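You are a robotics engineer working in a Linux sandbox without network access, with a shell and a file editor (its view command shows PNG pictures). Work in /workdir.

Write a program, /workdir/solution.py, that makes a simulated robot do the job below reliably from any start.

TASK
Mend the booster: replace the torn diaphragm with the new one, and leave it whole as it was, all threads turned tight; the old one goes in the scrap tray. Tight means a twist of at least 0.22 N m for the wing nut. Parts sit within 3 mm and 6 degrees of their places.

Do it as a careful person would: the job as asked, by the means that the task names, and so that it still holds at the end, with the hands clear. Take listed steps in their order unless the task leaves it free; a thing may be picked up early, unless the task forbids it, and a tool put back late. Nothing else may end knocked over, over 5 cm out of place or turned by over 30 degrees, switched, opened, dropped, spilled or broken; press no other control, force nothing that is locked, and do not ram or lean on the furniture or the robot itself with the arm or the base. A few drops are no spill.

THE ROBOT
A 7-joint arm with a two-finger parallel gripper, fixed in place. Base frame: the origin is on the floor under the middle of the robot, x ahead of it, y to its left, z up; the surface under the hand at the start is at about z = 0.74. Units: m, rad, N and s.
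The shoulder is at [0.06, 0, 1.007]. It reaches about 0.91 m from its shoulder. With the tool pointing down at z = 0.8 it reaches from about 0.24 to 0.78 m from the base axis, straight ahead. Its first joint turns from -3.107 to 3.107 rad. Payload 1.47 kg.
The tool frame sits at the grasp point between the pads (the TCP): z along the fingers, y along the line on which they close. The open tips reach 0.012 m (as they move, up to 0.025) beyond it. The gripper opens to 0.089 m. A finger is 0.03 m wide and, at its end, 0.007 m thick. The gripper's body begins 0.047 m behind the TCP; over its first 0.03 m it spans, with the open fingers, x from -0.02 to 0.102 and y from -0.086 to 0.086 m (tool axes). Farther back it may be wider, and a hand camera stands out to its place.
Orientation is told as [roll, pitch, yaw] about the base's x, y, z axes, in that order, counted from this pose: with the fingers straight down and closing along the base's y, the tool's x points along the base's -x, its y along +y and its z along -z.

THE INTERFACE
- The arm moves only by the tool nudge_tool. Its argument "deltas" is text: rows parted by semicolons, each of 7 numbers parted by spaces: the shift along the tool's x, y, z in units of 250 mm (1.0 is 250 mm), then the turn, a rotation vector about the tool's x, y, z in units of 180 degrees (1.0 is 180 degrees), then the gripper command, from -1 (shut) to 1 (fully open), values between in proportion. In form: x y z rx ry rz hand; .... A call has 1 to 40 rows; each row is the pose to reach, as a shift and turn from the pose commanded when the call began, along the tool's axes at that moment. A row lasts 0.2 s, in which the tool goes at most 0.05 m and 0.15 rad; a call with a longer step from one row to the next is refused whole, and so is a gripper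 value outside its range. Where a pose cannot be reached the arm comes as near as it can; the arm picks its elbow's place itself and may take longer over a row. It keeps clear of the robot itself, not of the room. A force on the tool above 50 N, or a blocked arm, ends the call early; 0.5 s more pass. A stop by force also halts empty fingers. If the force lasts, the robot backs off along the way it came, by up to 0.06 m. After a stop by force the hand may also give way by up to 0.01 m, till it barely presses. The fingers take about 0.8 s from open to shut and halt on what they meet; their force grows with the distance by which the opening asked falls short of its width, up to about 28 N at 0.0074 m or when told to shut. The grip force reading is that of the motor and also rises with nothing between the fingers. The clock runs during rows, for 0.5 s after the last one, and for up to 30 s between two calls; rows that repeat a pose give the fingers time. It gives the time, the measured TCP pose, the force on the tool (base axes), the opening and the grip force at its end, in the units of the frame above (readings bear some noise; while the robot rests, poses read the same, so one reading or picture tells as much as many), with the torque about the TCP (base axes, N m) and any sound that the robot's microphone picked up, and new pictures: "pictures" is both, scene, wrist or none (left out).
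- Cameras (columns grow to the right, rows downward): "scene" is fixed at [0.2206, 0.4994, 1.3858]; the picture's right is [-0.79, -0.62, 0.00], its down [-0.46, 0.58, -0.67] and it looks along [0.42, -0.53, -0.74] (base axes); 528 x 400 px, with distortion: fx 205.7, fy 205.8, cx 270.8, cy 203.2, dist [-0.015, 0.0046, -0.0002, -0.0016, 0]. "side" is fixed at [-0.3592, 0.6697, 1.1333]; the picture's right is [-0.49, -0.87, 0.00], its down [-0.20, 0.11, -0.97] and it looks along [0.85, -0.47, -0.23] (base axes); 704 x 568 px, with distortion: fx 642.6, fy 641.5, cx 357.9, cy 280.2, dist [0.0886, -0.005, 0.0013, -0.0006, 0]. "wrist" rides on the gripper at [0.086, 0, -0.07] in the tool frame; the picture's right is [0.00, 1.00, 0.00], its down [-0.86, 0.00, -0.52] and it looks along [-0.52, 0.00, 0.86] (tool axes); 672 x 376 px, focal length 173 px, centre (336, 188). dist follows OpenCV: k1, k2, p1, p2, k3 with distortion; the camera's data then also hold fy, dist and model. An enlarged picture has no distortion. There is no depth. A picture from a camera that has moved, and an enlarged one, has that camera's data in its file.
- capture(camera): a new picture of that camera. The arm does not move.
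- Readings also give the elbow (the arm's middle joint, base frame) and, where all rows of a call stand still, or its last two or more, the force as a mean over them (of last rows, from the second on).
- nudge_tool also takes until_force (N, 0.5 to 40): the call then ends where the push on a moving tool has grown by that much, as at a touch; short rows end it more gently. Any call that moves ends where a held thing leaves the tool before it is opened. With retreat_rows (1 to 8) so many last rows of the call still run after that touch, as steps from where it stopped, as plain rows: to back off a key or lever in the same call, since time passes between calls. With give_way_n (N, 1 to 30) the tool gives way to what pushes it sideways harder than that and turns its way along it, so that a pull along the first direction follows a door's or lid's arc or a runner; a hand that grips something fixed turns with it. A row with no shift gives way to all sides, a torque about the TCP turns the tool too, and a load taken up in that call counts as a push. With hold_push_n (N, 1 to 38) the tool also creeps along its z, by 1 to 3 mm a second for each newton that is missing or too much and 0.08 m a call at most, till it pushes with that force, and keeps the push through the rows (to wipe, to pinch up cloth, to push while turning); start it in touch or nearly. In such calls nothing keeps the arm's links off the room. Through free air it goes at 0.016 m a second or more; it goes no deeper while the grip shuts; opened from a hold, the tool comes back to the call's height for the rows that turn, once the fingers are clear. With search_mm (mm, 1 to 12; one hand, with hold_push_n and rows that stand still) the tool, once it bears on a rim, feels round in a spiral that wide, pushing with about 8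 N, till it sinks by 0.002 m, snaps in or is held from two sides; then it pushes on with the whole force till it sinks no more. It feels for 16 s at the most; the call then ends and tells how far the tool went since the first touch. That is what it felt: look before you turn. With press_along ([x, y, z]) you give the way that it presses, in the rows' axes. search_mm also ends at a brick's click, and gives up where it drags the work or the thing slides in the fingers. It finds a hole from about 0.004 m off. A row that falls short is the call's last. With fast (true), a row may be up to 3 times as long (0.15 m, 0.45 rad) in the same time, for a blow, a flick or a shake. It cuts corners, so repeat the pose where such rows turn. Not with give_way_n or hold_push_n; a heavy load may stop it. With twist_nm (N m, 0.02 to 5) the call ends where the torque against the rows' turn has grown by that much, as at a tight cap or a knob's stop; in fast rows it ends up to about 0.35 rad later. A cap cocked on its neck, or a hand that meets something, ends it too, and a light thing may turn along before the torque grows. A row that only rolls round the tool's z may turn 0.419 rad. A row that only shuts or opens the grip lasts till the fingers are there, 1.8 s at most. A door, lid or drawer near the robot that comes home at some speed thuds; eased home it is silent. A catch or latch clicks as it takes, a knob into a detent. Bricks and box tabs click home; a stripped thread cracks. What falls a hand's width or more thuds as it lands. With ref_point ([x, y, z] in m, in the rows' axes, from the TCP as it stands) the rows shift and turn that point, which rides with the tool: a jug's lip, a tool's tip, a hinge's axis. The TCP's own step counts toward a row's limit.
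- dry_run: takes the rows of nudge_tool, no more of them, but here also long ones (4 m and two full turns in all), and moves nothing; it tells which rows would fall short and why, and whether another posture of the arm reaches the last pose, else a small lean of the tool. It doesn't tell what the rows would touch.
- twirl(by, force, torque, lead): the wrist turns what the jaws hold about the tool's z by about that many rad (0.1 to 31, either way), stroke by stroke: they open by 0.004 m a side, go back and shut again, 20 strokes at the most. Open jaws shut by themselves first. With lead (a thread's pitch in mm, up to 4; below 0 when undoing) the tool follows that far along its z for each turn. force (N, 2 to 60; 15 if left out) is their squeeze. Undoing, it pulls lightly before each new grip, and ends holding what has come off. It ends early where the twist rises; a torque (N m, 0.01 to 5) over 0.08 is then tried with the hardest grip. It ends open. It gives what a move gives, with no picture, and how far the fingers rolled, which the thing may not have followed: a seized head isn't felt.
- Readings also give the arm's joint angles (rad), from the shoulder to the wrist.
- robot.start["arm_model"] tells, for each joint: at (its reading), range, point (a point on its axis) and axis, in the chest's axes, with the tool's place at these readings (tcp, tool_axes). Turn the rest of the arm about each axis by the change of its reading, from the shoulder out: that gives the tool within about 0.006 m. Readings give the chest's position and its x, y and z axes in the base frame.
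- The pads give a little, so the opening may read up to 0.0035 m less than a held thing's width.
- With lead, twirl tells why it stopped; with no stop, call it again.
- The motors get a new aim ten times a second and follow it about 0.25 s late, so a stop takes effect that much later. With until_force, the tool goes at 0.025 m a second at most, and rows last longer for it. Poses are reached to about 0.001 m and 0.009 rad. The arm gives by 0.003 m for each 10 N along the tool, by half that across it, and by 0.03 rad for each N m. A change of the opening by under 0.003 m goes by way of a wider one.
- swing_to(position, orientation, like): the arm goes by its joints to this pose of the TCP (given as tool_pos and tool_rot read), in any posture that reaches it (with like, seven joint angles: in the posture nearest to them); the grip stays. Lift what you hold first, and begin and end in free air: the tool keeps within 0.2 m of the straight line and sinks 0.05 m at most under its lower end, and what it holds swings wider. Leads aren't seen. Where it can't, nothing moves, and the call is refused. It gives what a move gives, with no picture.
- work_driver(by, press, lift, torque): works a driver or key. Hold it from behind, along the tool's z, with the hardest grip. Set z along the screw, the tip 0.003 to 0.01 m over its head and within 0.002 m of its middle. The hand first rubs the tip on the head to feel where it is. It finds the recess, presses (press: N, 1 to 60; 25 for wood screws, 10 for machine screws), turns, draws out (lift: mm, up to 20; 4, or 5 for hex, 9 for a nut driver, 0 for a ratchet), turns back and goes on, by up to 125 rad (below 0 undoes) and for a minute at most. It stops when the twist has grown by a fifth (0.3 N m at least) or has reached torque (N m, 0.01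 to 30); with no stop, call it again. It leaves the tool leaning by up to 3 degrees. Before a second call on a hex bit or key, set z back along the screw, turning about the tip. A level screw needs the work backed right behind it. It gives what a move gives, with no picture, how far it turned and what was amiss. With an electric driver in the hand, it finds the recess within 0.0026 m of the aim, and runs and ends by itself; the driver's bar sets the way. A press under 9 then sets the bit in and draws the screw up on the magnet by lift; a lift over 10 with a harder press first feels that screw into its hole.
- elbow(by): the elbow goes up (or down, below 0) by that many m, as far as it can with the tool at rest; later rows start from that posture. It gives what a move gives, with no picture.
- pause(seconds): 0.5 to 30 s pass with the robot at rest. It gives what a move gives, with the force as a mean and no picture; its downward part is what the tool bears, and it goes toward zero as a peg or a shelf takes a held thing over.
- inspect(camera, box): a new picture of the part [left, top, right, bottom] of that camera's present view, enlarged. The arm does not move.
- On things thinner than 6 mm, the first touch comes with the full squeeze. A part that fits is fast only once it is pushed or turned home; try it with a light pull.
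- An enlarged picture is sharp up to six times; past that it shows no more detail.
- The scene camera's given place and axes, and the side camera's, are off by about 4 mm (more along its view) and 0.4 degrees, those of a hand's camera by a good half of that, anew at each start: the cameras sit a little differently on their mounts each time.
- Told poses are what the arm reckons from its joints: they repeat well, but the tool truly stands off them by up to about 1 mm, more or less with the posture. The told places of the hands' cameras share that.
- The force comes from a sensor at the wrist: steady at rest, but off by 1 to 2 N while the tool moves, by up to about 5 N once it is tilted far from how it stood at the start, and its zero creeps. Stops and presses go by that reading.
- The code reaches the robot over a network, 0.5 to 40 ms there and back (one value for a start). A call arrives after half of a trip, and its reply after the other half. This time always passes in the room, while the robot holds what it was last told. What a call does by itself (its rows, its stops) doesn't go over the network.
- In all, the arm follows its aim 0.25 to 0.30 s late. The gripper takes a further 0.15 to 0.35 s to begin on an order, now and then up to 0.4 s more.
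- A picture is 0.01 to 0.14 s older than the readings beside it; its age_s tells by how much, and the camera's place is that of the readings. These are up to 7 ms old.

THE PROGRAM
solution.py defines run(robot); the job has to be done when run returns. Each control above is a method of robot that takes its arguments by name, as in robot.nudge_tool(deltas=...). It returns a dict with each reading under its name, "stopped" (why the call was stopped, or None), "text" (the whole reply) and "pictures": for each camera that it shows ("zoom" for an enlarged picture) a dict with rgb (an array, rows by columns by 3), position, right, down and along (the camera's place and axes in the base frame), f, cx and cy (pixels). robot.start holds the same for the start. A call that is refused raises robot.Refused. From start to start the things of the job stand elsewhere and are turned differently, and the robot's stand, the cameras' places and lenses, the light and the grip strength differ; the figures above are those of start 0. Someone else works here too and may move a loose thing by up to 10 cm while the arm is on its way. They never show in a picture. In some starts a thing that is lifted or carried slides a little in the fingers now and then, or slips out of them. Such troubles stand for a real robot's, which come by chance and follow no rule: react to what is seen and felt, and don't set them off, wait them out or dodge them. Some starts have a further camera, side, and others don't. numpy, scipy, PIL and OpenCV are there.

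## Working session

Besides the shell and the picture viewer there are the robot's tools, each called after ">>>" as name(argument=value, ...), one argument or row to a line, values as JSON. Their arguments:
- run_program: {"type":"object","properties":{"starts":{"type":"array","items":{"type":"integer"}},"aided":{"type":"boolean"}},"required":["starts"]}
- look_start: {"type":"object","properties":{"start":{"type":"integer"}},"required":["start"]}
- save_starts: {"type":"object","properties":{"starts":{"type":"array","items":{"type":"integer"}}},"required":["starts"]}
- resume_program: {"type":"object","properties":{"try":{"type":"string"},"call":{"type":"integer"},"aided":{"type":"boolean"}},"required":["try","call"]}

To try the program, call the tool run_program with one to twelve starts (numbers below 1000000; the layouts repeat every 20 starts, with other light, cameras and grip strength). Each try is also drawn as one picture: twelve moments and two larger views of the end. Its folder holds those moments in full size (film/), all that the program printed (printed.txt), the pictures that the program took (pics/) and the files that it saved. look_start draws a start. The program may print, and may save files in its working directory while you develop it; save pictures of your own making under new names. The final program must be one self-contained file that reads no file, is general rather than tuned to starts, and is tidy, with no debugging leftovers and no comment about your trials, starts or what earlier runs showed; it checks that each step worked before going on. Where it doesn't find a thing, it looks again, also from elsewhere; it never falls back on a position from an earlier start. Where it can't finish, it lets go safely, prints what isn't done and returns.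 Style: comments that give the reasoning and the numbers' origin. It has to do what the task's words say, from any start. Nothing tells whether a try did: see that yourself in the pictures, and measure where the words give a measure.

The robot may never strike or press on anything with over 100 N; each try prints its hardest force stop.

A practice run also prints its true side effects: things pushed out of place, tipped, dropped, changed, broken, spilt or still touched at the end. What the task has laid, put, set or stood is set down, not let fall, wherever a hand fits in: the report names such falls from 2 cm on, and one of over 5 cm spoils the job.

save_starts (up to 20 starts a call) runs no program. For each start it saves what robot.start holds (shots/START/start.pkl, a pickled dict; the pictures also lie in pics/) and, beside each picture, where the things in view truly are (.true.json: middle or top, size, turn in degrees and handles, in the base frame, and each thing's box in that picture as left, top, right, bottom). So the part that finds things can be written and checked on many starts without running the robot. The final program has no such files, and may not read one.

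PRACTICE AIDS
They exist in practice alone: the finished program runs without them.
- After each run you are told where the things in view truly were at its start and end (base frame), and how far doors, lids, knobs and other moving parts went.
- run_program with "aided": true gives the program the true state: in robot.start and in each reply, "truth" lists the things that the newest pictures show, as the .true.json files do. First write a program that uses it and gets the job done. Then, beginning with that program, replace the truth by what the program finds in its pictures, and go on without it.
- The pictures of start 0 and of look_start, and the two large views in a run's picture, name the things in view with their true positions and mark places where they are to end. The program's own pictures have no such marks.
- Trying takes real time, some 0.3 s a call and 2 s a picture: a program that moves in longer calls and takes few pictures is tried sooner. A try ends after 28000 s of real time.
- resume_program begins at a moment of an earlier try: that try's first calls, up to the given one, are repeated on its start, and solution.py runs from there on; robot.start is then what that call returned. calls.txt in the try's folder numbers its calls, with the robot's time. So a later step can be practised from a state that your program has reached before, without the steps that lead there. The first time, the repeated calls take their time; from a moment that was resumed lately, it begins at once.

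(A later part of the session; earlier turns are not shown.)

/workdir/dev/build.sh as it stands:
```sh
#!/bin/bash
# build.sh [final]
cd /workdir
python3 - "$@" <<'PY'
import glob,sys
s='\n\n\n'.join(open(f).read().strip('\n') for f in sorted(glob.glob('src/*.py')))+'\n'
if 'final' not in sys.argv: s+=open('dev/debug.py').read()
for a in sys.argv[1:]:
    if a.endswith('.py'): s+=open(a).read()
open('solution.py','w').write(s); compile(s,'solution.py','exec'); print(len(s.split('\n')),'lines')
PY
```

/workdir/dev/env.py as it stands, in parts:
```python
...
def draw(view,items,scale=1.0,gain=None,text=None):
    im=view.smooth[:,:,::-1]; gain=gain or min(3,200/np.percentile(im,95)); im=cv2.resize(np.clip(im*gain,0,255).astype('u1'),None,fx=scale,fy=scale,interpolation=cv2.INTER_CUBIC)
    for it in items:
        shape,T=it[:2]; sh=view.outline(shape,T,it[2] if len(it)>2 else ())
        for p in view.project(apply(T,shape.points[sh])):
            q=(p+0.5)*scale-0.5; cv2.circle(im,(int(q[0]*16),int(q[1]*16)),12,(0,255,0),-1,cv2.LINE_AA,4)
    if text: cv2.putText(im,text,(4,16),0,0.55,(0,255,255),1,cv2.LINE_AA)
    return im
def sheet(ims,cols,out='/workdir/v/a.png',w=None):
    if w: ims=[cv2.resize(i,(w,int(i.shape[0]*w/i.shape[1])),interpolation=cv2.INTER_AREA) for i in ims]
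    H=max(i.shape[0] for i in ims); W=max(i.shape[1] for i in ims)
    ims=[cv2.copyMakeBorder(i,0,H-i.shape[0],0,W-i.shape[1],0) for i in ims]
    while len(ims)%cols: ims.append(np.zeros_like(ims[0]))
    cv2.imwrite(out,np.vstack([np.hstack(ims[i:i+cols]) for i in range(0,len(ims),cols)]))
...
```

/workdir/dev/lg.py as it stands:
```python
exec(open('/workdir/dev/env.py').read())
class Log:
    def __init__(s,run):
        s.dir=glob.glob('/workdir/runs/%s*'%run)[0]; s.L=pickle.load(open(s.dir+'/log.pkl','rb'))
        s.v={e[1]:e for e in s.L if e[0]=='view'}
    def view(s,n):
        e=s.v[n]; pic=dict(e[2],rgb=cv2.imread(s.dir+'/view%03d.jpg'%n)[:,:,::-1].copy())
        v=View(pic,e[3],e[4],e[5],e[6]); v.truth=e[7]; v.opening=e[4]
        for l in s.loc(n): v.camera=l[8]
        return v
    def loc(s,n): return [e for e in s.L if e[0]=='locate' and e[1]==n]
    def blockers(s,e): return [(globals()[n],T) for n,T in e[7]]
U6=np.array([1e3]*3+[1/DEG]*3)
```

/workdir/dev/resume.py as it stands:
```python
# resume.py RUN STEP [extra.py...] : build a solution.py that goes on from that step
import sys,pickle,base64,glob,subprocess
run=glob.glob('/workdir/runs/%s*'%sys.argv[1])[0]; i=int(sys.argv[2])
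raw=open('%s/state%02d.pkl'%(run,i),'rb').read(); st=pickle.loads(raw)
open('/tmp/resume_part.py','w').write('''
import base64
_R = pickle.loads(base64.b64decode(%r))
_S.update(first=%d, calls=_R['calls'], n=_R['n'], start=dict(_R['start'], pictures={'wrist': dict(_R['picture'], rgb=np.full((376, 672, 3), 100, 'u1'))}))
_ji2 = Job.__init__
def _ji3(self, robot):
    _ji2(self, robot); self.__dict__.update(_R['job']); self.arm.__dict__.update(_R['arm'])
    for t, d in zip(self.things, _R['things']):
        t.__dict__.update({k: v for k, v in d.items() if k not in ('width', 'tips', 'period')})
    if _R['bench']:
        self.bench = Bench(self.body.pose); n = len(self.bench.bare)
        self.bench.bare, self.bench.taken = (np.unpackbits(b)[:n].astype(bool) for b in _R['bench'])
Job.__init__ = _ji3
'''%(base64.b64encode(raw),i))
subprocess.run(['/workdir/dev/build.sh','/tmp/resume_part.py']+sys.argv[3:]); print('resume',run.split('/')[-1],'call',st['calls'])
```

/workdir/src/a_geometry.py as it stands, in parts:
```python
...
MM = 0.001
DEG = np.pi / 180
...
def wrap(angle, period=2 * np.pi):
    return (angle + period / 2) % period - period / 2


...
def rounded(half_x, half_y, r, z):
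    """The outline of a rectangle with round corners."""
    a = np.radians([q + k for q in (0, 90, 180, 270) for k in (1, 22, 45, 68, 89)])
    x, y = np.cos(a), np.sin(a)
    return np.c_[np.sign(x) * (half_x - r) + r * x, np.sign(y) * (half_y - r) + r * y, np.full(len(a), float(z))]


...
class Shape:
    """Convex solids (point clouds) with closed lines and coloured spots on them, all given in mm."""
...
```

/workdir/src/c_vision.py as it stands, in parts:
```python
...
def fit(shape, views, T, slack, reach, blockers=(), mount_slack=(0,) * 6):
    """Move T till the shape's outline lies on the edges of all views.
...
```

```bash
cd /workdir; for s in 1 3 10 13; do echo "=== $s"; grep -n "Could not\|!!\|feel_in\|calibrate\|check_hold" runs/013_start$s/printed.txt | cut -c1-200 | head -42; done
```

```text
=== 1
9:  33.4 c15    calibrate (436.0 431.8 740.0 y-45.5 t0.0) ->  pump [435.75 433.72 739.53   0.     0.   -45.46] mount [ 0.72 -1.24 -0.48  0.98 -1.08  4.97]
48: 154.8 c59        check_hold  ->  [  3.    -0.21 -29.29  -0.08  -1.28 -18.31] truth [0.322, 0.407, 0.934] y117.0 t0 [0.46, 0.41, 0.897] y-45.0 t0
83: 280.9 c110       check_hold  ->  [  1.3   -0.17 -26.92  -0.01  -0.04 -17.34] truth [0.32, 0.409, 0.751] y135.0 t0 [0.351, 0.52, 0.935] y117.0 t0
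100: 313.5 c129       check_hold  ->  [ -0.43  -0.19 -26.87   0.17  -0.35  -0.16] truth [0.364, 0.307, 0.898] y-46.0 t0
117: 344.4 c149       check_hold  ->  [  0.27  -0.17 -48.3   -0.11  -0.3   -0.37] truth [0.266, 0.492, 0.86] y-45.0 t0
134: 376.6 c169       check_hold  ->  [ -0.34  -0.15 -24.    -0.    -0.35   0.15] truth [0.295, 0.605, 0.807] y-45.0 t0
152: 414.1 c191     check_hold  ->  [  0.05  -0.11 -29.94   0.    -1.86  -0.16] truth [0.613, 0.271, 0.809] y180.0 t0
169: 449.2 c210     check_hold  ->  [   0.07   -0.08  -29.85    1.61   -0.77 -119.42] truth [0.434, 0.435, 0.932] y75.0 t0
173: 455.2 c213     check_hold  ->  [   0.02   -0.09  -29.73    1.69   -0.82 -119.45] truth [0.436, 0.434, 0.834] y75.0 t2
189: 486.2 c234       !! ['stopped in row 7: the held thing left the tool; the commanded pose is now the measured one']
190:Could not put on the valve plate: the part slipped out of the fingers
204: 508.5 c251     check_hold  ->  [ -0.04  -0.13 -24.2    0.11  -0.51   0.17] truth [0.434, 0.435, 0.93] y-45.0 t0
221: 540.4 c271     check_hold  ->  [ -0.18  -0.14 -48.11  -0.    -0.23   0.18] truth [0.434, 0.436, 0.939] y-45.0 t0
238: 571.9 c290     check_hold  ->  [  0.06  -0.13 -27.54   0.     0.04  -0.42] truth [0.434, 0.436, 0.926] y-45.0 t0
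255: 603.2 c310     check_hold  ->  [ -0.33  -0.03 -26.32  -0.     0.08   0.29] truth [0.409, 0.461, 0.934] y143.0 t0 [0.351, 0.52, 0.751] y134.0 t0
284: 716.5 c354     check_hold  ->  [  0.35  -0.13 -26.28  -0.06  -0.6   -0.19] truth [0.409, 0.46, 0.897] y139.0 t0 [0.46, 0.41, 0.934] y137.0 t0
=== 3
9:  36.6 c16    calibrate (562.1 -99.3 740.0 y89.5 t0.0) ->  pump [ 565.11 -100.15  740.13    0.      0.    -89.99] mount [-0.42 -0.13  0.76 -2.82 -2.11 -2.39]
44: 149.6 c57        check_hold  ->  [ -0.1   -0.57 -26.12  -2.71  -0.29 -17.58] truth [0.465, -0.16, 0.934] y-108.0 t0 [0.565, -0.136, 0.897] y-90.0 t0
77: 269.9 c104       check_hold  ->  [ -0.3    0.14 -27.08  -0.01   0.74 -17.65] truth [0.465, -0.161, 0.751] y-90.0 t0 [0.565, 0.02, 0.934] y72.0 t0
94: 309.0 c125       check_hold  ->  [  -0.4     0.08  -26.19   -0.51   -0.09 -179.86] truth [0.465, 0.02, 0.883] y90.0 t0
111: 341.4 c144       check_hold  ->  [  0.12   0.12 -48.9   -0.2   -0.18 179.94] truth [0.445, -0.26, 0.83] y-90.0 t0
128: 374.7 c163       check_hold  ->  [ -0.37   0.03 -23.68   0.22  -0.18 179.95] truth [0.565, 0.12, 0.807] y90.0 t0
146: 411.9 c184     check_hold  ->  [ -0.04   0.08 -30.27  -2.78  -0.18 179.76] truth [0.576, -0.338, 0.809] y-45.0 t0
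163: 440.4 c202     check_hold  ->  [   0.17    0.08  -30.12    2.98   -0.18 -179.9 ] truth [0.565, -0.1, 0.932] y150.0 t1
167: 446.3 c205     check_hold  ->  [   0.14    0.07  -30.      3.16   -0.18 -179.77] truth [0.566, -0.1, 0.834] y150.0 t2
184: 482.8 c228     check_hold  ->  [  0.05   0.03 -23.53   0.28  -0.18 179.93] truth [0.566, -0.101, 0.93] y-90.0 t0
197:Could not put on the pump head: the fingers missed the pump head
212: 530.9 c259     check_hold  ->  [  0.21   0.06 -48.68  -0.61  -0.   179.92] truth [0.566, -0.099, 0.939] y-90.0 t0
218: 543.9 c265     check_hold  ->  [  0.25   0.06 -48.68  -0.72  -0.   179.94] truth [0.565, -0.1, 0.923] y-90.0 t0
235: 581.4 c286     check_hold  ->  [ -0.16  -0.05 -26.16   0.05  -0.18 179.96] truth [0.565, -0.1, 0.928] y-90.0 t0
252: 615.0 c306     check_hold  ->  [  0.37   0.13 -26.41   0.11  -0.78  -1.37] truth [0.565, -0.064, 0.934] y82.0 t1 [0.565, 0.02, 0.751] y89.0 t0
280: 728.9 c349     check_hold  ->  [  0.45  -0.04 -26.28  -0.11  -0.03  -0.1 ] truth [0.565, -0.064, 0.897] y80.0 t0 [0.565, -0.136, 0.934] y76.0 t0
=== 10
9:  36.7 c16    calibrate (540.1 402.1 740.0 y-44.8 t0.0) ->  pump [540.75 399.05 739.83   0.     0.   -45.3 ] mount [ 1.42 -0.17 -0.62 -0.32 -7.7   3.8 ]
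43: 145.4 c56        check_hold  ->  [  0.13  -0.2  -26.28  -0.1    0.1  -18.05] truth [0.429, 0.37, 0.934] y117.0 t1 [0.566, 0.374, 0.897] y-45.0 t0
76: 272.8 c105       check_hold  ->  [  0.2   -0.76 -25.75  -2.51  -0.14 -17.64] truth [0.427, 0.372, 0.751] y134.0 t0 [0.511, 0.287, 0.935] y-63.0 t1
93: 308.0 c125       check_hold  ->  [  0.56  -0.1  -27.24  -0.72   0.18 179.66] truth [0.414, 0.499, 0.875] y135.0 t0
110: 344.1 c146       check_hold  ->  [ -0.14  -0.23 -48.45  -0.18   0.18 179.92] truth [0.343, 0.429, 0.83] y135.0 t0
127: 377.3 c166       check_hold  ->  [  -0.12   -0.21  -23.16    0.23    0.   -179.95] truth [0.568, 0.201, 0.821] y-45.0 t0
145: 410.6 c186     check_hold  ->  [   0.     -0.13  -29.92    2.88   -0.   -179.96] truth [0.718, 0.237, 0.808] y-90.0 t0
150:Could not put the torn diaphragm in the tray: the torn diaphragm did not get into the tray
165: 441.5 c206     check_hold  ->  [  0.49  -0.23 -30.05  -1.13  -1.27  75.1 ] truth [0.718, 0.237, 0.808] y166.0 t1
182: 473.7 c224     check_hold  ->  [ -0.47  -0.21 -30.03  -1.86  -1.08 119.66] truth [0.541, 0.4, 0.932] y75.0 t0
186: 479.7 c227     check_hold  ->  [ -0.51  -0.19 -29.95  -1.91  -1.11 119.64] truth [0.541, 0.4, 0.834] y75.0 t2
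203: 510.9 c246     check_hold  ->  [ -0.08  -0.19 -23.36   0.04   0.18 179.96] truth [0.541, 0.4, 0.93] y-45.0 t0
220: 548.0 c267     check_hold  ->  [ -0.67  -0.27 -48.38  -0.52   0.36 179.98] truth [0.541, 0.399, 0.939] y-45.0 t0
237: 587.7 c290     check_hold  ->  [ -0.62  -0.23 -25.8   -0.25  -0.   179.76] truth [0.542, 0.399, 0.928] y-45.0 t0
254: 623.0 c312     check_hold  ->  [  0.22  -0.05 -27.41  -0.     0.13  -0.39] truth [0.516, 0.424, 0.934] y132.0 t0 [0.512, 0.286, 0.751] y-45.0 t0
282: 734.9 c355     check_hold  ->  [ -0.06   0.03 -25.58   0.1    0.12  -0.32] truth [0.515, 0.425, 0.897] y133.0 t0 [0.566, 0.375, 0.934] y126.0 t1
=== 13
9:  33.6 c15    calibrate (662.7 -3.7 740.0 y89.6 t0.0) ->  pump [664.8   -0.23 739.83   0.     0.   -89.98] mount [ 0.85 -1.61 -2.97  0.95  3.86 -4.83]
45: 151.3 c59        check_hold  ->  [  0.17  -0.04 -26.73   0.14   0.17 -17.8 ] truth [0.565, 0.06, 0.934] y72.0 t0 [0.665, -0.036, 0.897] y-90.0 t0
78: 274.8 c107       check_hold  ->  [ -0.19   0.03 -26.55   0.17   0.35 -17.95] truth [0.565, 0.06, 0.751] y90.0 t0 [0.665, 0.12, 0.933] y72.0 t0
95: 310.9 c127       check_hold  ->  [  0.37  -0.21 -26.73  -0.12  -0.18 180.  ] truth [0.565, -0.1, 0.904] y-90.0 t0
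112: 343.7 c147       check_hold  ->  [  -0.16   -0.21  -48.86    0.41   -0.18 -179.97] truth [0.625, 0.28, 0.816] y90.0 t0
129: 377.2 c167       check_hold  ->  [ -0.54  -0.17 -23.6    0.15  -0.18 179.7 ] truth [0.605, 0.16, 0.863] y-91.0 t0
147: 418.0 c188     check_hold  ->  [ -0.34  -0.18 -30.11  -2.39   0.18 179.87] truth [0.675, -0.241, 0.809] y-45.0 t0
164: 450.6 c208     check_hold  ->  [  -0.08   -0.05  -30.64    1.73   -0.4  -134.68] truth [0.666, 0.0, 0.933] y30.0 t0
168: 456.6 c211     check_hold  ->  [  -0.14   -0.08  -30.59    1.6    -0.36 -135.01] truth [0.665, 0.0, 0.834] y30.0 t2
185: 493.9 c231     check_hold  ->  [  0.78  -0.16 -23.92   0.11  -0.09   0.06] truth [0.665, 0.001, 0.929] y-90.0 t0
202: 536.4 c254     check_hold  ->  [   0.82   -0.12  -48.59    0.27    0.18 -179.8 ] truth [0.665, 0.0, 0.939] y-90.0 t0
208: 548.5 c259     check_hold  ->  [   0.81   -0.11  -48.55    0.28    0.18 -179.73] truth [0.665, 0.0, 0.923] y-90.0 t0
214: 560.4 c264     check_hold  ->  [   0.85   -0.12  -48.55    0.4     0.18 -179.75] truth [0.665, 0.0, 0.923] y-90.0 t0
219:Could not put on the pump head: the pump head did not go in
225: 580.2 c272       check_hold  ->  [   0.92   -0.1   -48.58    0.55    0.18 -179.75] truth [0.605, 0.18, 0.845] y90.0 t0
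238: 609.6 c291     check_hold  ->  [   0.43   -0.11  -48.72    0.5     0.18 -179.96] truth [0.665, 0.0, 0.939] y-90.0 t0
244: 623.4 c298     check_hold  ->  [   0.42   -0.1   -48.69    0.59    0.18 -179.93] truth [0.665, 0.0, 0.923] y-90.0 t0
250: 636.3 c304     check_hold  ->  [   0.46   -0.11  -48.69    0.75    0.18 -179.95] truth [0.665, -0.001, 0.923] y-90.0 t0
255:Could not put on the pump head: the pump head did not go in
261: 656.1 c312       check_hold  ->  [   0.47   -0.11  -48.67    0.82    0.18 -179.94] truth [0.606, 0.18, 0.846] y90.0 t0
274: 685.4 c331     check_hold  ->  [   0.27   -0.21  -49.2     0.15   -0.18 -179.98] truth [0.666, -0.001, 0.939] y-90.0 t0
280: 698.4 c337     check_hold  ->  [   0.34   -0.2   -49.2     0.3    -0.18 -179.97] truth [0.665, 0.0, 0.923] y-90.0 t0
286: 711.3 c343     check_hold  ->  [   0.37   -0.19  -49.21    0.4    -0.18 -179.96] truth [0.664, -0.001, 0.923] y-90.0 t0
291:Could not put on the pump head: the pump head did not go in
297: 731.1 c351       check_hold  ->  [   0.34   -0.19  -49.18    0.42   -0.18 -179.98] truth [0.605, 0.18, 0.845] y90.0 t0
310: 761.2 c371     check_hold  ->  [ -0.71  -0.25 -48.7    0.06   0.27 179.98] truth [0.666, 0.0, 0.939] y-90.0 t0
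316: 773.1 c376     check_hold  ->  [  -0.76   -0.23  -48.68   -0.18   -0.27 -179.99] truth [0.665, -0.001, 0.923] y-90.0 t0
322: 785.0 c381     check_hold  ->  [ -0.76  -0.23 -48.66   0.17   0.27 179.99] truth [0.665, 0.0, 0.923] y-90.0 t0
327:Could not put on the pump head: the pump head did not go in
333: 806.5 c391       check_hold  ->  [  -0.75   -0.21  -48.68   -0.1    -0.27 -179.99] truth [0.606, 0.18, 0.847] y90.0 t0
346: 836.0 c410     check_hold  ->  [  0.03  -0.16 -49.36  -0.16  -0.   179.82] truth [0.666, -0.001, 0.939] y-90.0 t0
352: 847.8 c415     check_hold  ->  [  0.08  -0.15 -49.38  -0.28  -0.   179.84] truth [0.665, -0.001, 0.924] y-90.0 t0
358: 861.6 c422     check_hold  ->  [  0.01  -0.16 -49.35  -0.14  -0.   179.83] truth [0.664, 0.0, 0.923] y-90.0 t0
363:Could not put on the pump head: the pump head did not go in
369: 883.1 c432       check_hold  ->  [  0.02  -0.15 -49.34  -0.23  -0.   179.82] truth [0.606, 0.18, 0.845] y89.0 t0
```

```bash
cd /workdir; sed -n 179,203p runs/013_start1/printed.txt | cut -c1-180; echo; sed -n 189,222p runs/013_start3/printed.txt | cut -c1-180; echo; sed -n 138,170p runs/013_start10/printed.txt | cut -c1-180
```

```text
 468.9 c223 put_on valve plate
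 468.9 c223   take valve plate
 468.9 c223     find valve plate
 473.2 c225         locate v36 PLATE (-218.7 19.9 0.0 y0.0 t0.0) q0.79 moved [0.04 0.4  0.   0.   0.   0.  ]
 473.2 c225     best_grasp valve plate ->  (-218.7 19.9 24.3 y0.0 t0.0) w72
 478.2 c229     settle (-218.7 19.9 44.3 y0.0 t0.0) ->  (-218.7 19.3 45.2 y0.1 t0.1) F[ 0.3 -0.2  0.1] Tz-0.02 w72.4 j7 -1.08
 479.8 c230     glide 0.7638 -> True (-218.4 19.5 24.4 y0.1 t0.1) F[0.4 0.1 0. ] Tz-0.02 w72.4 j7 -1.08
 481.5 c231     shut_on valve plate ->  (-218.4 19.7 24.6 y0.1 t0.2) F[ 0.4 -0.1 -0. ] Tz-0.02 w52.1 j7 -1.08
 483.2 c232     glide 0.7738 -> True (-218.3 19.5 34.3 y0.1 t0.1) F[ 0.5  0.  -0.2] Tz-0.03 w52.1 j7 -1.08
 483.2 c232   insert valve plate 158.8000 90.0000
 486.2 c234       !! ['stopped in row 7: the held thing left the tool; the commanded pose is now the measured one']
Could not put on the valve plate: the part slipped out of the fingers
 486.2 c234 let_go 
 488.8 c236 put_on valve plate
 488.8 c236   take valve plate
 488.8 c236     find valve plate
 488.8 c237         locate v37 PLATE (-203.2 34.5 0.0 y8.3 t0.0) q0.83 moved [-2.55  1.84  0.    0.    0.   -6.71]
 493.9 c240         locate v38 PLATE (-203.4 34.8 0.0 y8.3 t0.0) q0.82 moved [-0.16  0.31  0.    0.    0.    0.01]
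 493.9 c240     best_grasp valve plate ->  (-203.4 34.8 24.3 y8.3 t0.0) w72
 499.9 c245     settle (-203.4 34.8 44.3 y8.3 t0.0) ->  (-203.7 33.9 44.4 y8.3 t0.4) F[ 0.3 -0.1  0. ] Tz-0.03 w72.4 j7 -1.23
 501.2 c246     glide 0.7638 -> True (-203.5 34.2 24.7 y8.3 t0.3) F[ 0.4 -0.1 -0.1] Tz-0.03 w72.4 j7 -1.23
 503.3 c247     shut_on valve plate ->  (-203.5 34.3 24.8 y8.3 t0.3) F[ 0.3 -0.1  0. ] Tz-0.02 w52.1 j7 -1.23
 504.2 c248     glide 0.7738 -> True (-203.5 34.4 34.6 y8.3 t0.3) F[ 0.2 -0.2 -0.5] Tz-0.03 w52.1 j7 -1.23
 504.2 c248   insert valve plate 158.8000 90.0000
 508.5 c251         locate v39 PLATE (-1.2 -0.6 183.6 y0.3 t0.2) q0.82 moved [-0.31 -0.13  0.56  0.   -0.23  0.14]

 497.8 c236 == step 9
 497.8 c236 put_on pump head
 497.8 c236   take pump head
 497.8 c236     find pump head
 501.6 c238         locate v39 HEAD (159.7 -120.0 0.0 y-0.0 t0.0) q0.80 moved [ 0.13 -0.08  0.    0.    0.   -0.03]
 501.6 c238     best_grasp pump head ->  (159.7 -120.0 48.8 y180.0 t0.0) w48
 505.7 c241     settle (159.7 -120.0 64.6 y180.0 t0.0) ->  (159.5 -120.2 64.2 y179.9 t0.2) F[0.  0.3 0.1] Tz-0.01 w48.6 j7 0.89
 507.0 c242     glide 0.7889 -> True (159.5 -119.7 49.0 y-180.0 t0.2) F[-0.1  0.2  0.3] Tz0.00 w48.6 j7 0.88
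Could not put on the pump head: the fingers missed the pump head
 509.2 c243 let_go 
 512.2 c245 put_on pump head
 512.2 c245   take pump head
 512.2 c245     find pump head
 514.3 c247         locate v40 HEAD (159.6 -120.0 0.0 y-0.0 t0.0) q0.01 moved [-0.02  0.04  0.    0.    0.   -0.02]
 514.3 c248         locate v41 HEAD (233.0 -145.1 0.0 y-3.7 t0.0) q0.70 moved [-2.66  0.47  0.    0.    0.   -3.7 ]
 518.2 c250         locate v42 HEAD (232.4 -145.0 0.0 y-3.6 t0.0) q0.76 moved [-0.52 -0.01  0.    0.    0.    0.07]
 518.2 c250     best_grasp pump head ->  (232.4 -145.0 48.8 y176.4 t0.0) w48
 522.2 c253     settle (232.4 -145.0 64.6 y176.4 t0.0) ->  (232.4 -144.8 64.6 y176.5 t0.2) F[ 0.   0.5 -0.1] Tz0.00 w47.7 j7 0.76
 523.6 c254     glide 0.7889 -> True (232.2 -144.3 48.5 y176.5 t0.2) F[-0.1  0.1  0. ] Tz0.02 w47.7 j7 0.74
 525.4 c255     shut_on pump head ->  (232.2 -144.3 48.6 y176.5 t0.2) F[0.  0.3 0.2] Tz0.01 w28.2 j7 0.74
 526.3 c256     glide 0.7989 -> True (232.1 -144.9 58.1 y176.5 t0.2) F[ 0.2  0.5 -0.3] Tz0.00 w28.2 j7 0.75
 526.3 c256   insert pump head 158.8000 104.0000
 530.9 c259         locate v43 HEAD (-1.3 0.3 182.5 y0.3 t0.4) q0.82 moved [ 0.23  0.06 -0.11  0.   -0.22  0.07]
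 530.9 c259     check_hold  ->  [  0.21   0.06 -48.68  -0.61  -0.   179.92] truth [0.566, -0.099, 0.939] y-90.0 t0
 533.6 c261     settle (-0.1 0.1 215.5 y-179.9 t0.4) ->  (-0.1 -0.1 215.2 y179.8 t0.5) F[-0.1  0.4 -0.5] Tz0.00 w28.2 j7 1.36
 536.2 c262     touch_down 0.9476 -> False (-0.2 -0.2 201.8 y179.8 t0.5) F[-0.2  0.1 -0.5] Tz0.01 w28.2 j7 1.36
 540.6 c263     touch_down 0.8928 -> False (-0.4 0.5 152.2 y179.8 t0.4) F[-0.2  0.4  4.6] Tz0.02 w28.2 j7 1.35
 543.9 c264     glide 0.9556 -> True (-0.6 0.2 215.4 y179.8 t0.5) F[-0.2  0.  -0.4] Tz0.00 w28.2 j7 1.36
 543.9 c265         locate v44 HEAD (-0.4 0.1 166.7 y-0.2 t0.1) q0.82 moved [ 0.01  0.01 -0.    0.   -0.07  0.01]
 543.9 c265     check_hold  ->  [  0.25   0.06 -48.68  -0.72  -0.   179.94] truth [0.565, -0.1, 0.923] y-90.0 t0
 545.6 c266     settle (-0.1 0.1 215.5 y-179.9 t0.5) ->  (-0.6 0.2 215.2 y179.8 t0.5) F[-0.3  0.3 -0.6] Tz0.01 w28.2 j7 1.36
 548.2 c267     touch_down 0.9476 -> False (-0.5 0.8 202.1 y179.8 t0.5) F[ 0.1  0.6 -0.7] Tz0.01 w28.2 j7 1.36
 552.7 c268     touch_down 0.8928 -> True (-0.6 0.6 152.4 y179.9 t0.5) F[-0.1  0.   0.8] Tz0.03 w28.2 j7 1.35
 558.4 c273     locate v45 HEAD (-0.1 0.5 103.8 y-0.3 t0.1) q0.84 moved [ 0.28  0.01  0.08 -0.    0.17 -0.07]

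 396.9 c179     glide 0.8431 -> True (-0.2 0.1 102.8 y-180.0 t0.1) F[ 0.1 -0.4  0.8] Tz-0.01 w71.6 j7 1.75
 398.6 c180     shut_on torn diaphragm ->  (-0.1 0.1 103.2 y-180.0 t0.1) F[-0.1 -0.4  0.9] Tz-0.01 w51.8 j7 1.75
 403.0 c181     glide 0.9378 -> True (-0.0 0.5 198.0 y-180.0 t0.1) F[-0.2 -0.4 -0.1] Tz-0.03 w51.8 j7 1.70
 403.0 c181   find scrap tray
 407.1 c184       locate v28 TRAY (239.9 11.6 0.0 y0.1 t0.0) q0.44 moved [0.15 4.52 0.   0.   0.   0.39]
 410.6 c185   set_down (239.9 11.6 4.0 y-44.9 t0.0)
 410.6 c186         locate v29 OLD_DIAPHRAGM (240.1 11.5 60.6 y-44.6 t1.8) q0.78 moved [-0.59 -0.13  1.23 -0.   -1.72  0.01]
 410.6 c186     check_hold  ->  [   0.     -0.13  -29.92    2.88   -0.   -179.96] truth [0.718, 0.237, 0.808] y-90.0 t0
 416.4 c188     touch_down 0.7737 -> True (239.5 13.1 35.5 y135.0 t1.5) F[-0.5 -0.2  1.3] Tz-0.01 w51.8 j7 2.08
 419.1 c190   find torn diaphragm
 422.2 c192       locate v30 OLD_DIAPHRAGM (239.5 12.1 4.0 y-45.1 t0.0) q0.65 moved [-0.59  0.04  0.    0.    0.   -0.22]
 422.2 c193     locate v31 TRAY (239.6 11.8 0.0 y-0.1 t0.0) q0.37 moved [-0.23  0.13  0.    0.    0.   -0.19]
Could not put the torn diaphragm in the tray: the torn diaphragm did not get into the tray
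 422.2 c193 let_go 
 423.7 c194 scrap torn diaphragm
 423.7 c194   take torn diaphragm
 423.7 c194     find torn diaphragm
 424.7 c196         locate v32 OLD_DIAPHRAGM (239.4 12.3 4.0 y-45.0 t0.0) q0.64 moved [-0.14  0.1   0.    0.    0.    0.05]
 424.7 c196     best_grasp torn diaphragm ->  (239.4 12.3 35.3 y-120.0 t0.0) w72
 429.3 c198     settle (239.4 12.3 52.3 y-120.0 t0.0) ->  (239.8 12.4 52.0 y-120.0 t0.2) F[-0.3 -0.2  0.8] Tz-0.03 w72.0 j7 0.31
 430.6 c199     glide 0.7751 -> True (239.1 12.6 34.6 y-120.0 t0.3) F[ 0.  -0.1  0.7] Tz-0.02 w72.0 j7 0.32
 432.7 c200     shut_on torn diaphragm ->  (238.7 12.8 35.2 y-120.0 t0.2) F[-0.1 -0.2  0.9] Tz-0.02 w51.5 j7 0.32
 433.7 c201     glide 0.7851 -> True (239.2 12.8 44.8 y-120.0 t0.2) F[-0.3 -0.1  0. ] Tz-0.02 w51.5 j7 0.31
 433.7 c201   find scrap tray
 438.0 c204       locate v33 TRAY (240.3 11.6 0.0 y0.1 t0.0) q0.45 moved [ 0.44 -0.07  0.    0.    0.   -0.03]
 441.5 c205   set_down (240.3 11.6 4.0 y-149.9 t0.0)
 441.5 c206         locate v34 OLD_DIAPHRAGM (240.4 11.9 60.7 y-149.6 t1.8) q0.75 moved [ 0.02 -0.23  1.11  0.   -1.69  0.14]
 441.5 c206     check_hold  ->  [  0.49  -0.23 -30.05  -1.13  -1.27  75.1 ] truth [0.718, 0.237, 0.808] y166.0 t1
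 447.2 c208     touch_down 0.7739 -> True (240.5 12.1 35.7 y135.0 t1.5) F[-0.2 -0.1  1.5] Tz-0.02 w51.5 j7 2.08
 449.9 c210   find torn diaphragm
 453.1 c212       locate v35 OLD_DIAPHRAGM (239.5 11.7 4.0 y-149.6 t0.0) q0.64 moved [ 0.65 -0.52  0.    0.    0.    0.29]
 453.1 c213     locate v36 TRAY (239.9 11.6 0.0 y0.0 t0.0) q0.45 moved [-0.39  0.07  0.    0.    0.   -0.07]
 453.1 c213 == step 7
```

```bash
cd /workdir; cat > dev/tr.py <<'E'
# tr.py RUN : changes of the true poses between pictures
exec(open('/workdir/dev/lg.py').read())
g=Log(sys.argv[1]); last={}
for n,e in g.v.items():
    seen={}
    for t in e[7] or []:
        k=t['name']; seen[k]=seen.get(k,0)+1; k+=str(seen[k]) if 'nut' in k else ''
        if 'centre' not in t: continue
        s=(t['centre'],t['yaw'],t.get('tilt'))
        if k in last and (np.abs(np.array(last[k][0])-s[0]).max()>0.0015 or abs(wrap(last[k][1]-s[1],360))>2 or abs((last[k][2] or 0)-(s[2] or 0))>1): print('v%d'%n,k,s)
        last[k]=s
E
for s in 1 3 10; do echo == $s; python3 dev/tr.py 013_start$s | grep -v nut; done
```

```text
== 1
v17 clamp bar ([0.414, 0.499, 0.875], 135.0, 0)
v18 clamp bar ([0.413, 0.5, 0.745], 135.0, 0)
v21 pump head ([0.343, 0.429, 0.83], 135.0, 0)
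v22 pump head ([0.343, 0.429, 0.756], 135.0, 0)
v25 valve plate ([0.568, 0.201, 0.821], -45.0, 0)
v26 valve plate ([0.568, 0.202, 0.747], -45.0, 0)
v28 torn diaphragm ([0.714, 0.234, 0.813], -45.0, 0)
v29 torn diaphragm ([0.718, 0.237, 0.808], -90.0, 0)
v30 torn diaphragm ([0.718, 0.237, 0.753], -90.0, 0)
v33 torn diaphragm ([0.718, 0.237, 0.813], -150.0, 0)
v34 torn diaphragm ([0.718, 0.237, 0.808], 166.0, 1)
v35 torn diaphragm ([0.718, 0.237, 0.753], 165.0, 0)
v38 diaphragm ([0.541, 0.4, 0.932], 75.0, 0)
v39 diaphragm ([0.541, 0.4, 0.834], 75.0, 2)
v40 diaphragm ([0.541, 0.399, 0.821], 75.0, 0)
v42 valve plate ([0.541, 0.4, 0.93], -45.0, 0)
v43 valve plate ([0.541, 0.399, 0.837], -45.0, 0)
v45 pump head ([0.541, 0.399, 0.939], -45.0, 0)
v46 pump head ([0.541, 0.4, 0.86], -45.0, 0)
v48 clamp bar ([0.542, 0.399, 0.928], -45.0, 0)
v49 clamp bar ([0.541, 0.4, 0.881], -45.0, 0)
== 3
v17 clamp bar ([0.465, 0.02, 0.883], 90.0, 0)
v18 clamp bar ([0.465, 0.02, 0.745], 89.0, 0)
v21 pump head ([0.445, -0.26, 0.83], -90.0, 0)
v22 pump head ([0.445, -0.26, 0.756], -90.0, 0)
v25 valve plate ([0.565, 0.12, 0.807], 90.0, 0)
v26 valve plate ([0.565, 0.12, 0.747], 90.0, 0)
v28 torn diaphragm ([0.574, -0.338, 0.813], -90.0, 0)
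v29 torn diaphragm ([0.576, -0.338, 0.809], -45.0, 0)
v30 torn diaphragm ([0.575, -0.338, 0.753], -45.0, 0)
v33 diaphragm ([0.565, -0.1, 0.932], 150.0, 1)
v34 diaphragm ([0.566, -0.1, 0.834], 150.0, 2)
v35 diaphragm ([0.565, -0.101, 0.821], 149.0, 0)
v37 valve plate ([0.566, -0.101, 0.93], -90.0, 0)
v38 valve plate ([0.566, -0.1, 0.837], -90.0, 0)
v40 pump head ([0.42, -0.333, 0.756], -94.0, 0)
v43 pump head ([0.566, -0.099, 0.939], -90.0, 0)
v44 pump head ([0.565, -0.1, 0.923], -90.0, 0)
v45 pump head ([0.566, -0.1, 0.86], -90.0, 0)
v47 clamp bar ([0.565, -0.1, 0.928], -90.0, 0)
v48 clamp bar ([0.565, -0.1, 0.881], -90.0, 0)
== 10
v17 clamp bar ([0.414, 0.499, 0.875], 135.0, 0)
v18 clamp bar ([0.413, 0.5, 0.745], 135.0, 0)
v21 pump head ([0.343, 0.429, 0.83], 135.0, 0)
v22 pump head ([0.343, 0.429, 0.756], 135.0, 0)
v25 valve plate ([0.568, 0.201, 0.821], -45.0, 0)
v26 valve plate ([0.568, 0.202, 0.747], -45.0, 0)
v28 torn diaphragm ([0.714, 0.234, 0.813], -45.0, 0)
v29 torn diaphragm ([0.718, 0.237, 0.808], -90.0, 0)
v30 torn diaphragm ([0.718, 0.237, 0.753], -90.0, 0)
v33 torn diaphragm ([0.718, 0.237, 0.813], -150.0, 0)
v34 torn diaphragm ([0.718, 0.237, 0.808], 166.0, 1)
v35 torn diaphragm ([0.718, 0.237, 0.753], 165.0, 0)
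v38 diaphragm ([0.541, 0.4, 0.932], 75.0, 0)
v39 diaphragm ([0.541, 0.4, 0.834], 75.0, 2)
v40 diaphragm ([0.541, 0.399, 0.821], 75.0, 0)
v42 valve plate ([0.541, 0.4, 0.93], -45.0, 0)
v43 valve plate ([0.541, 0.399, 0.837], -45.0, 0)
v45 pump head ([0.541, 0.399, 0.939], -45.0, 0)
v46 pump head ([0.541, 0.4, 0.86], -45.0, 0)
v48 clamp bar ([0.542, 0.399, 0.928], -45.0, 0)
v49 clamp bar ([0.541, 0.4, 0.881], -45.0, 0)
```

```bash
cd /workdir; sed -i "s#s.dir=glob.glob('/workdir/runs/%s\*'%run)\[0\]#s.dir=sorted(glob.glob('/workdir/runs/%s*'%run),key=len)[0]#" dev/lg.py; sed -i "s#run=glob.glob('/workdir/runs/%s\*'%sys.argv\[1\])\[0\]#run=sorted(glob.glob('/workdir/runs/%s*'%sys.argv[1]),key=len)[0]#" dev/resume.py
cat > dev/ov.py <<'E'
# ov.py cols width RUN:N ... : overlays of what locate found
exec(open('/workdir/dev/lg.py').read())
ims=[]
for a in sys.argv[3:]:
    run,n=a.split(':'); raw=n.endswith('r'); n=int(n.rstrip('r')); g=Log(run); v=g.view(n); ls=sorted(g.loc(n),key=lambda e:-e[5])[:1]
    ims.append(draw(v,[] if raw else [(globals()[e[2]],e[4],g.blockers(e)) for e in ls],scale=1.5,text=a+' '+' '.join('%s %.2f'%(e[2],e[5]) for e in ls)))
sheet(ims,int(sys.argv[1]),w=int(sys.argv[2]))
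E
python3 dev/ov.py 2 900 013_start10:31 013_start10:31r 013_start10:28 013_start3:31
```

```text
(no output)
```

View /workdir/v/a.png

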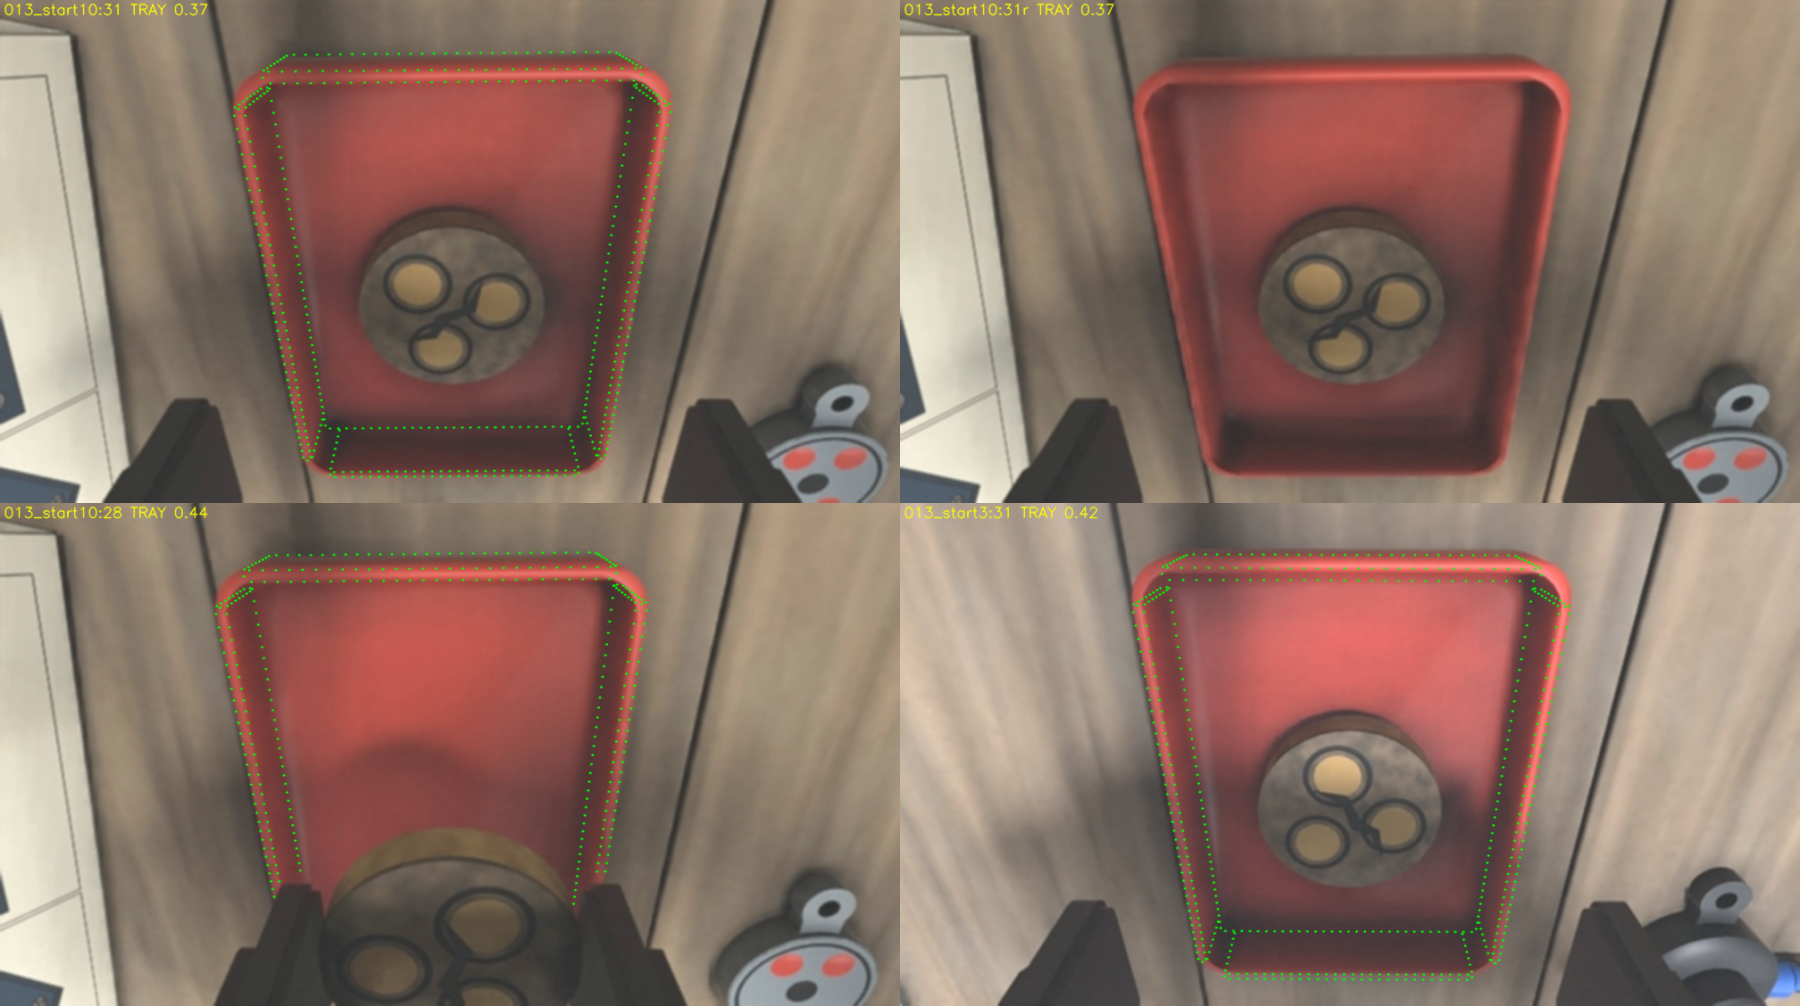

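```bash
cd /workdir; cat > dev/t3.py <<'E'
exec(open('/workdir/dev/lg.py').read())
from scipy.optimize import minimize
V=[]
for run in ('013_start10','013_start3','013_start1','013_start13','010'):
    g=Log(run)
    for e in g.L:
        if e[0]=='locate' and e[2]=='TRAY' and e[5]>0.36:
            v=g.view(e[1]); V.append((v,e[4],[b for b in g.blockers(e)],run,e[1],v.f>200))
def mk(p):
    hx,hy,r,inx,top=p
    return Shape([np.vstack([rounded(hx-inx,hy-inx,r-inx*.5,0),rounded(hx,hy,r,top-2.5),rounded(hx-.6,hy-.6,r-.6,top-1),rounded(hx-1.8,hy-1.8,r-1.8,top-.2),rounded(hx-3,hy-3,r-3,top)])],pitch=3)
def sc(p,close=True):
    S=mk(p); return np.array([fit(S,[v],T,[2*MM,2*MM,0,0,0,2*DEG],1.5*MM,b)[1] for v,T,b,_,_,c in V if c==close])
p=np.array([65,50,10,2,24.]); best=sc(p).mean(); print(len(V),best)
for st in (1,.5,.25):
    for it in range(2):
        for k in range(5):
            for sg in (1,-1):
                q=p.copy(); q[k]+=sg*st*(2 if k in(2,3) else 1); b=sc(q).mean()
                if b>best: p,best=q,b; break
    print(p,best)
print(sc(p),sc(p,False)); S=mk(p)
sheet([draw(v,[(S,fit(S,[v],T,[2*MM,2*MM,0,0,0,2*DEG],1.5*MM,b)[0],b)]) for v,T,b,_,_,c in V if c][:4],2)
E
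OMP_NUM_THREADS=1 python3 dev/t3.py
```

```text
50 0.4521071984233122
[66. 51. 12.  2. 24.] 0.6399649673726012
[66.5 51.  13.   2.  23.5] 0.7164317322673782
[66.5 51.  12.5  2.  23.5] 0.7178066567661822
[0.7591 0.5781 0.751  0.7195 0.6841 0.6027 0.7756 0.7027 0.7923 0.7545 0.7658 0.7282] [0.5546 0.484  0.4337 0.3735 0.5901 0.5033 0.2706 0.3478 0.4158 0.6744 0.6308 0.4354 0.3841 0.6077 0.3387 0.4199 0.3717 0.4794 0.6107 0.3758 0.4327 0.4465 0.4623 0.6155 0.5706 0.4812 0.3376 0.5852
 0.3663 0.4221 0.3302 0.5653 0.4495 0.3917 0.569  0.5466 0.5154 0.4486]
```

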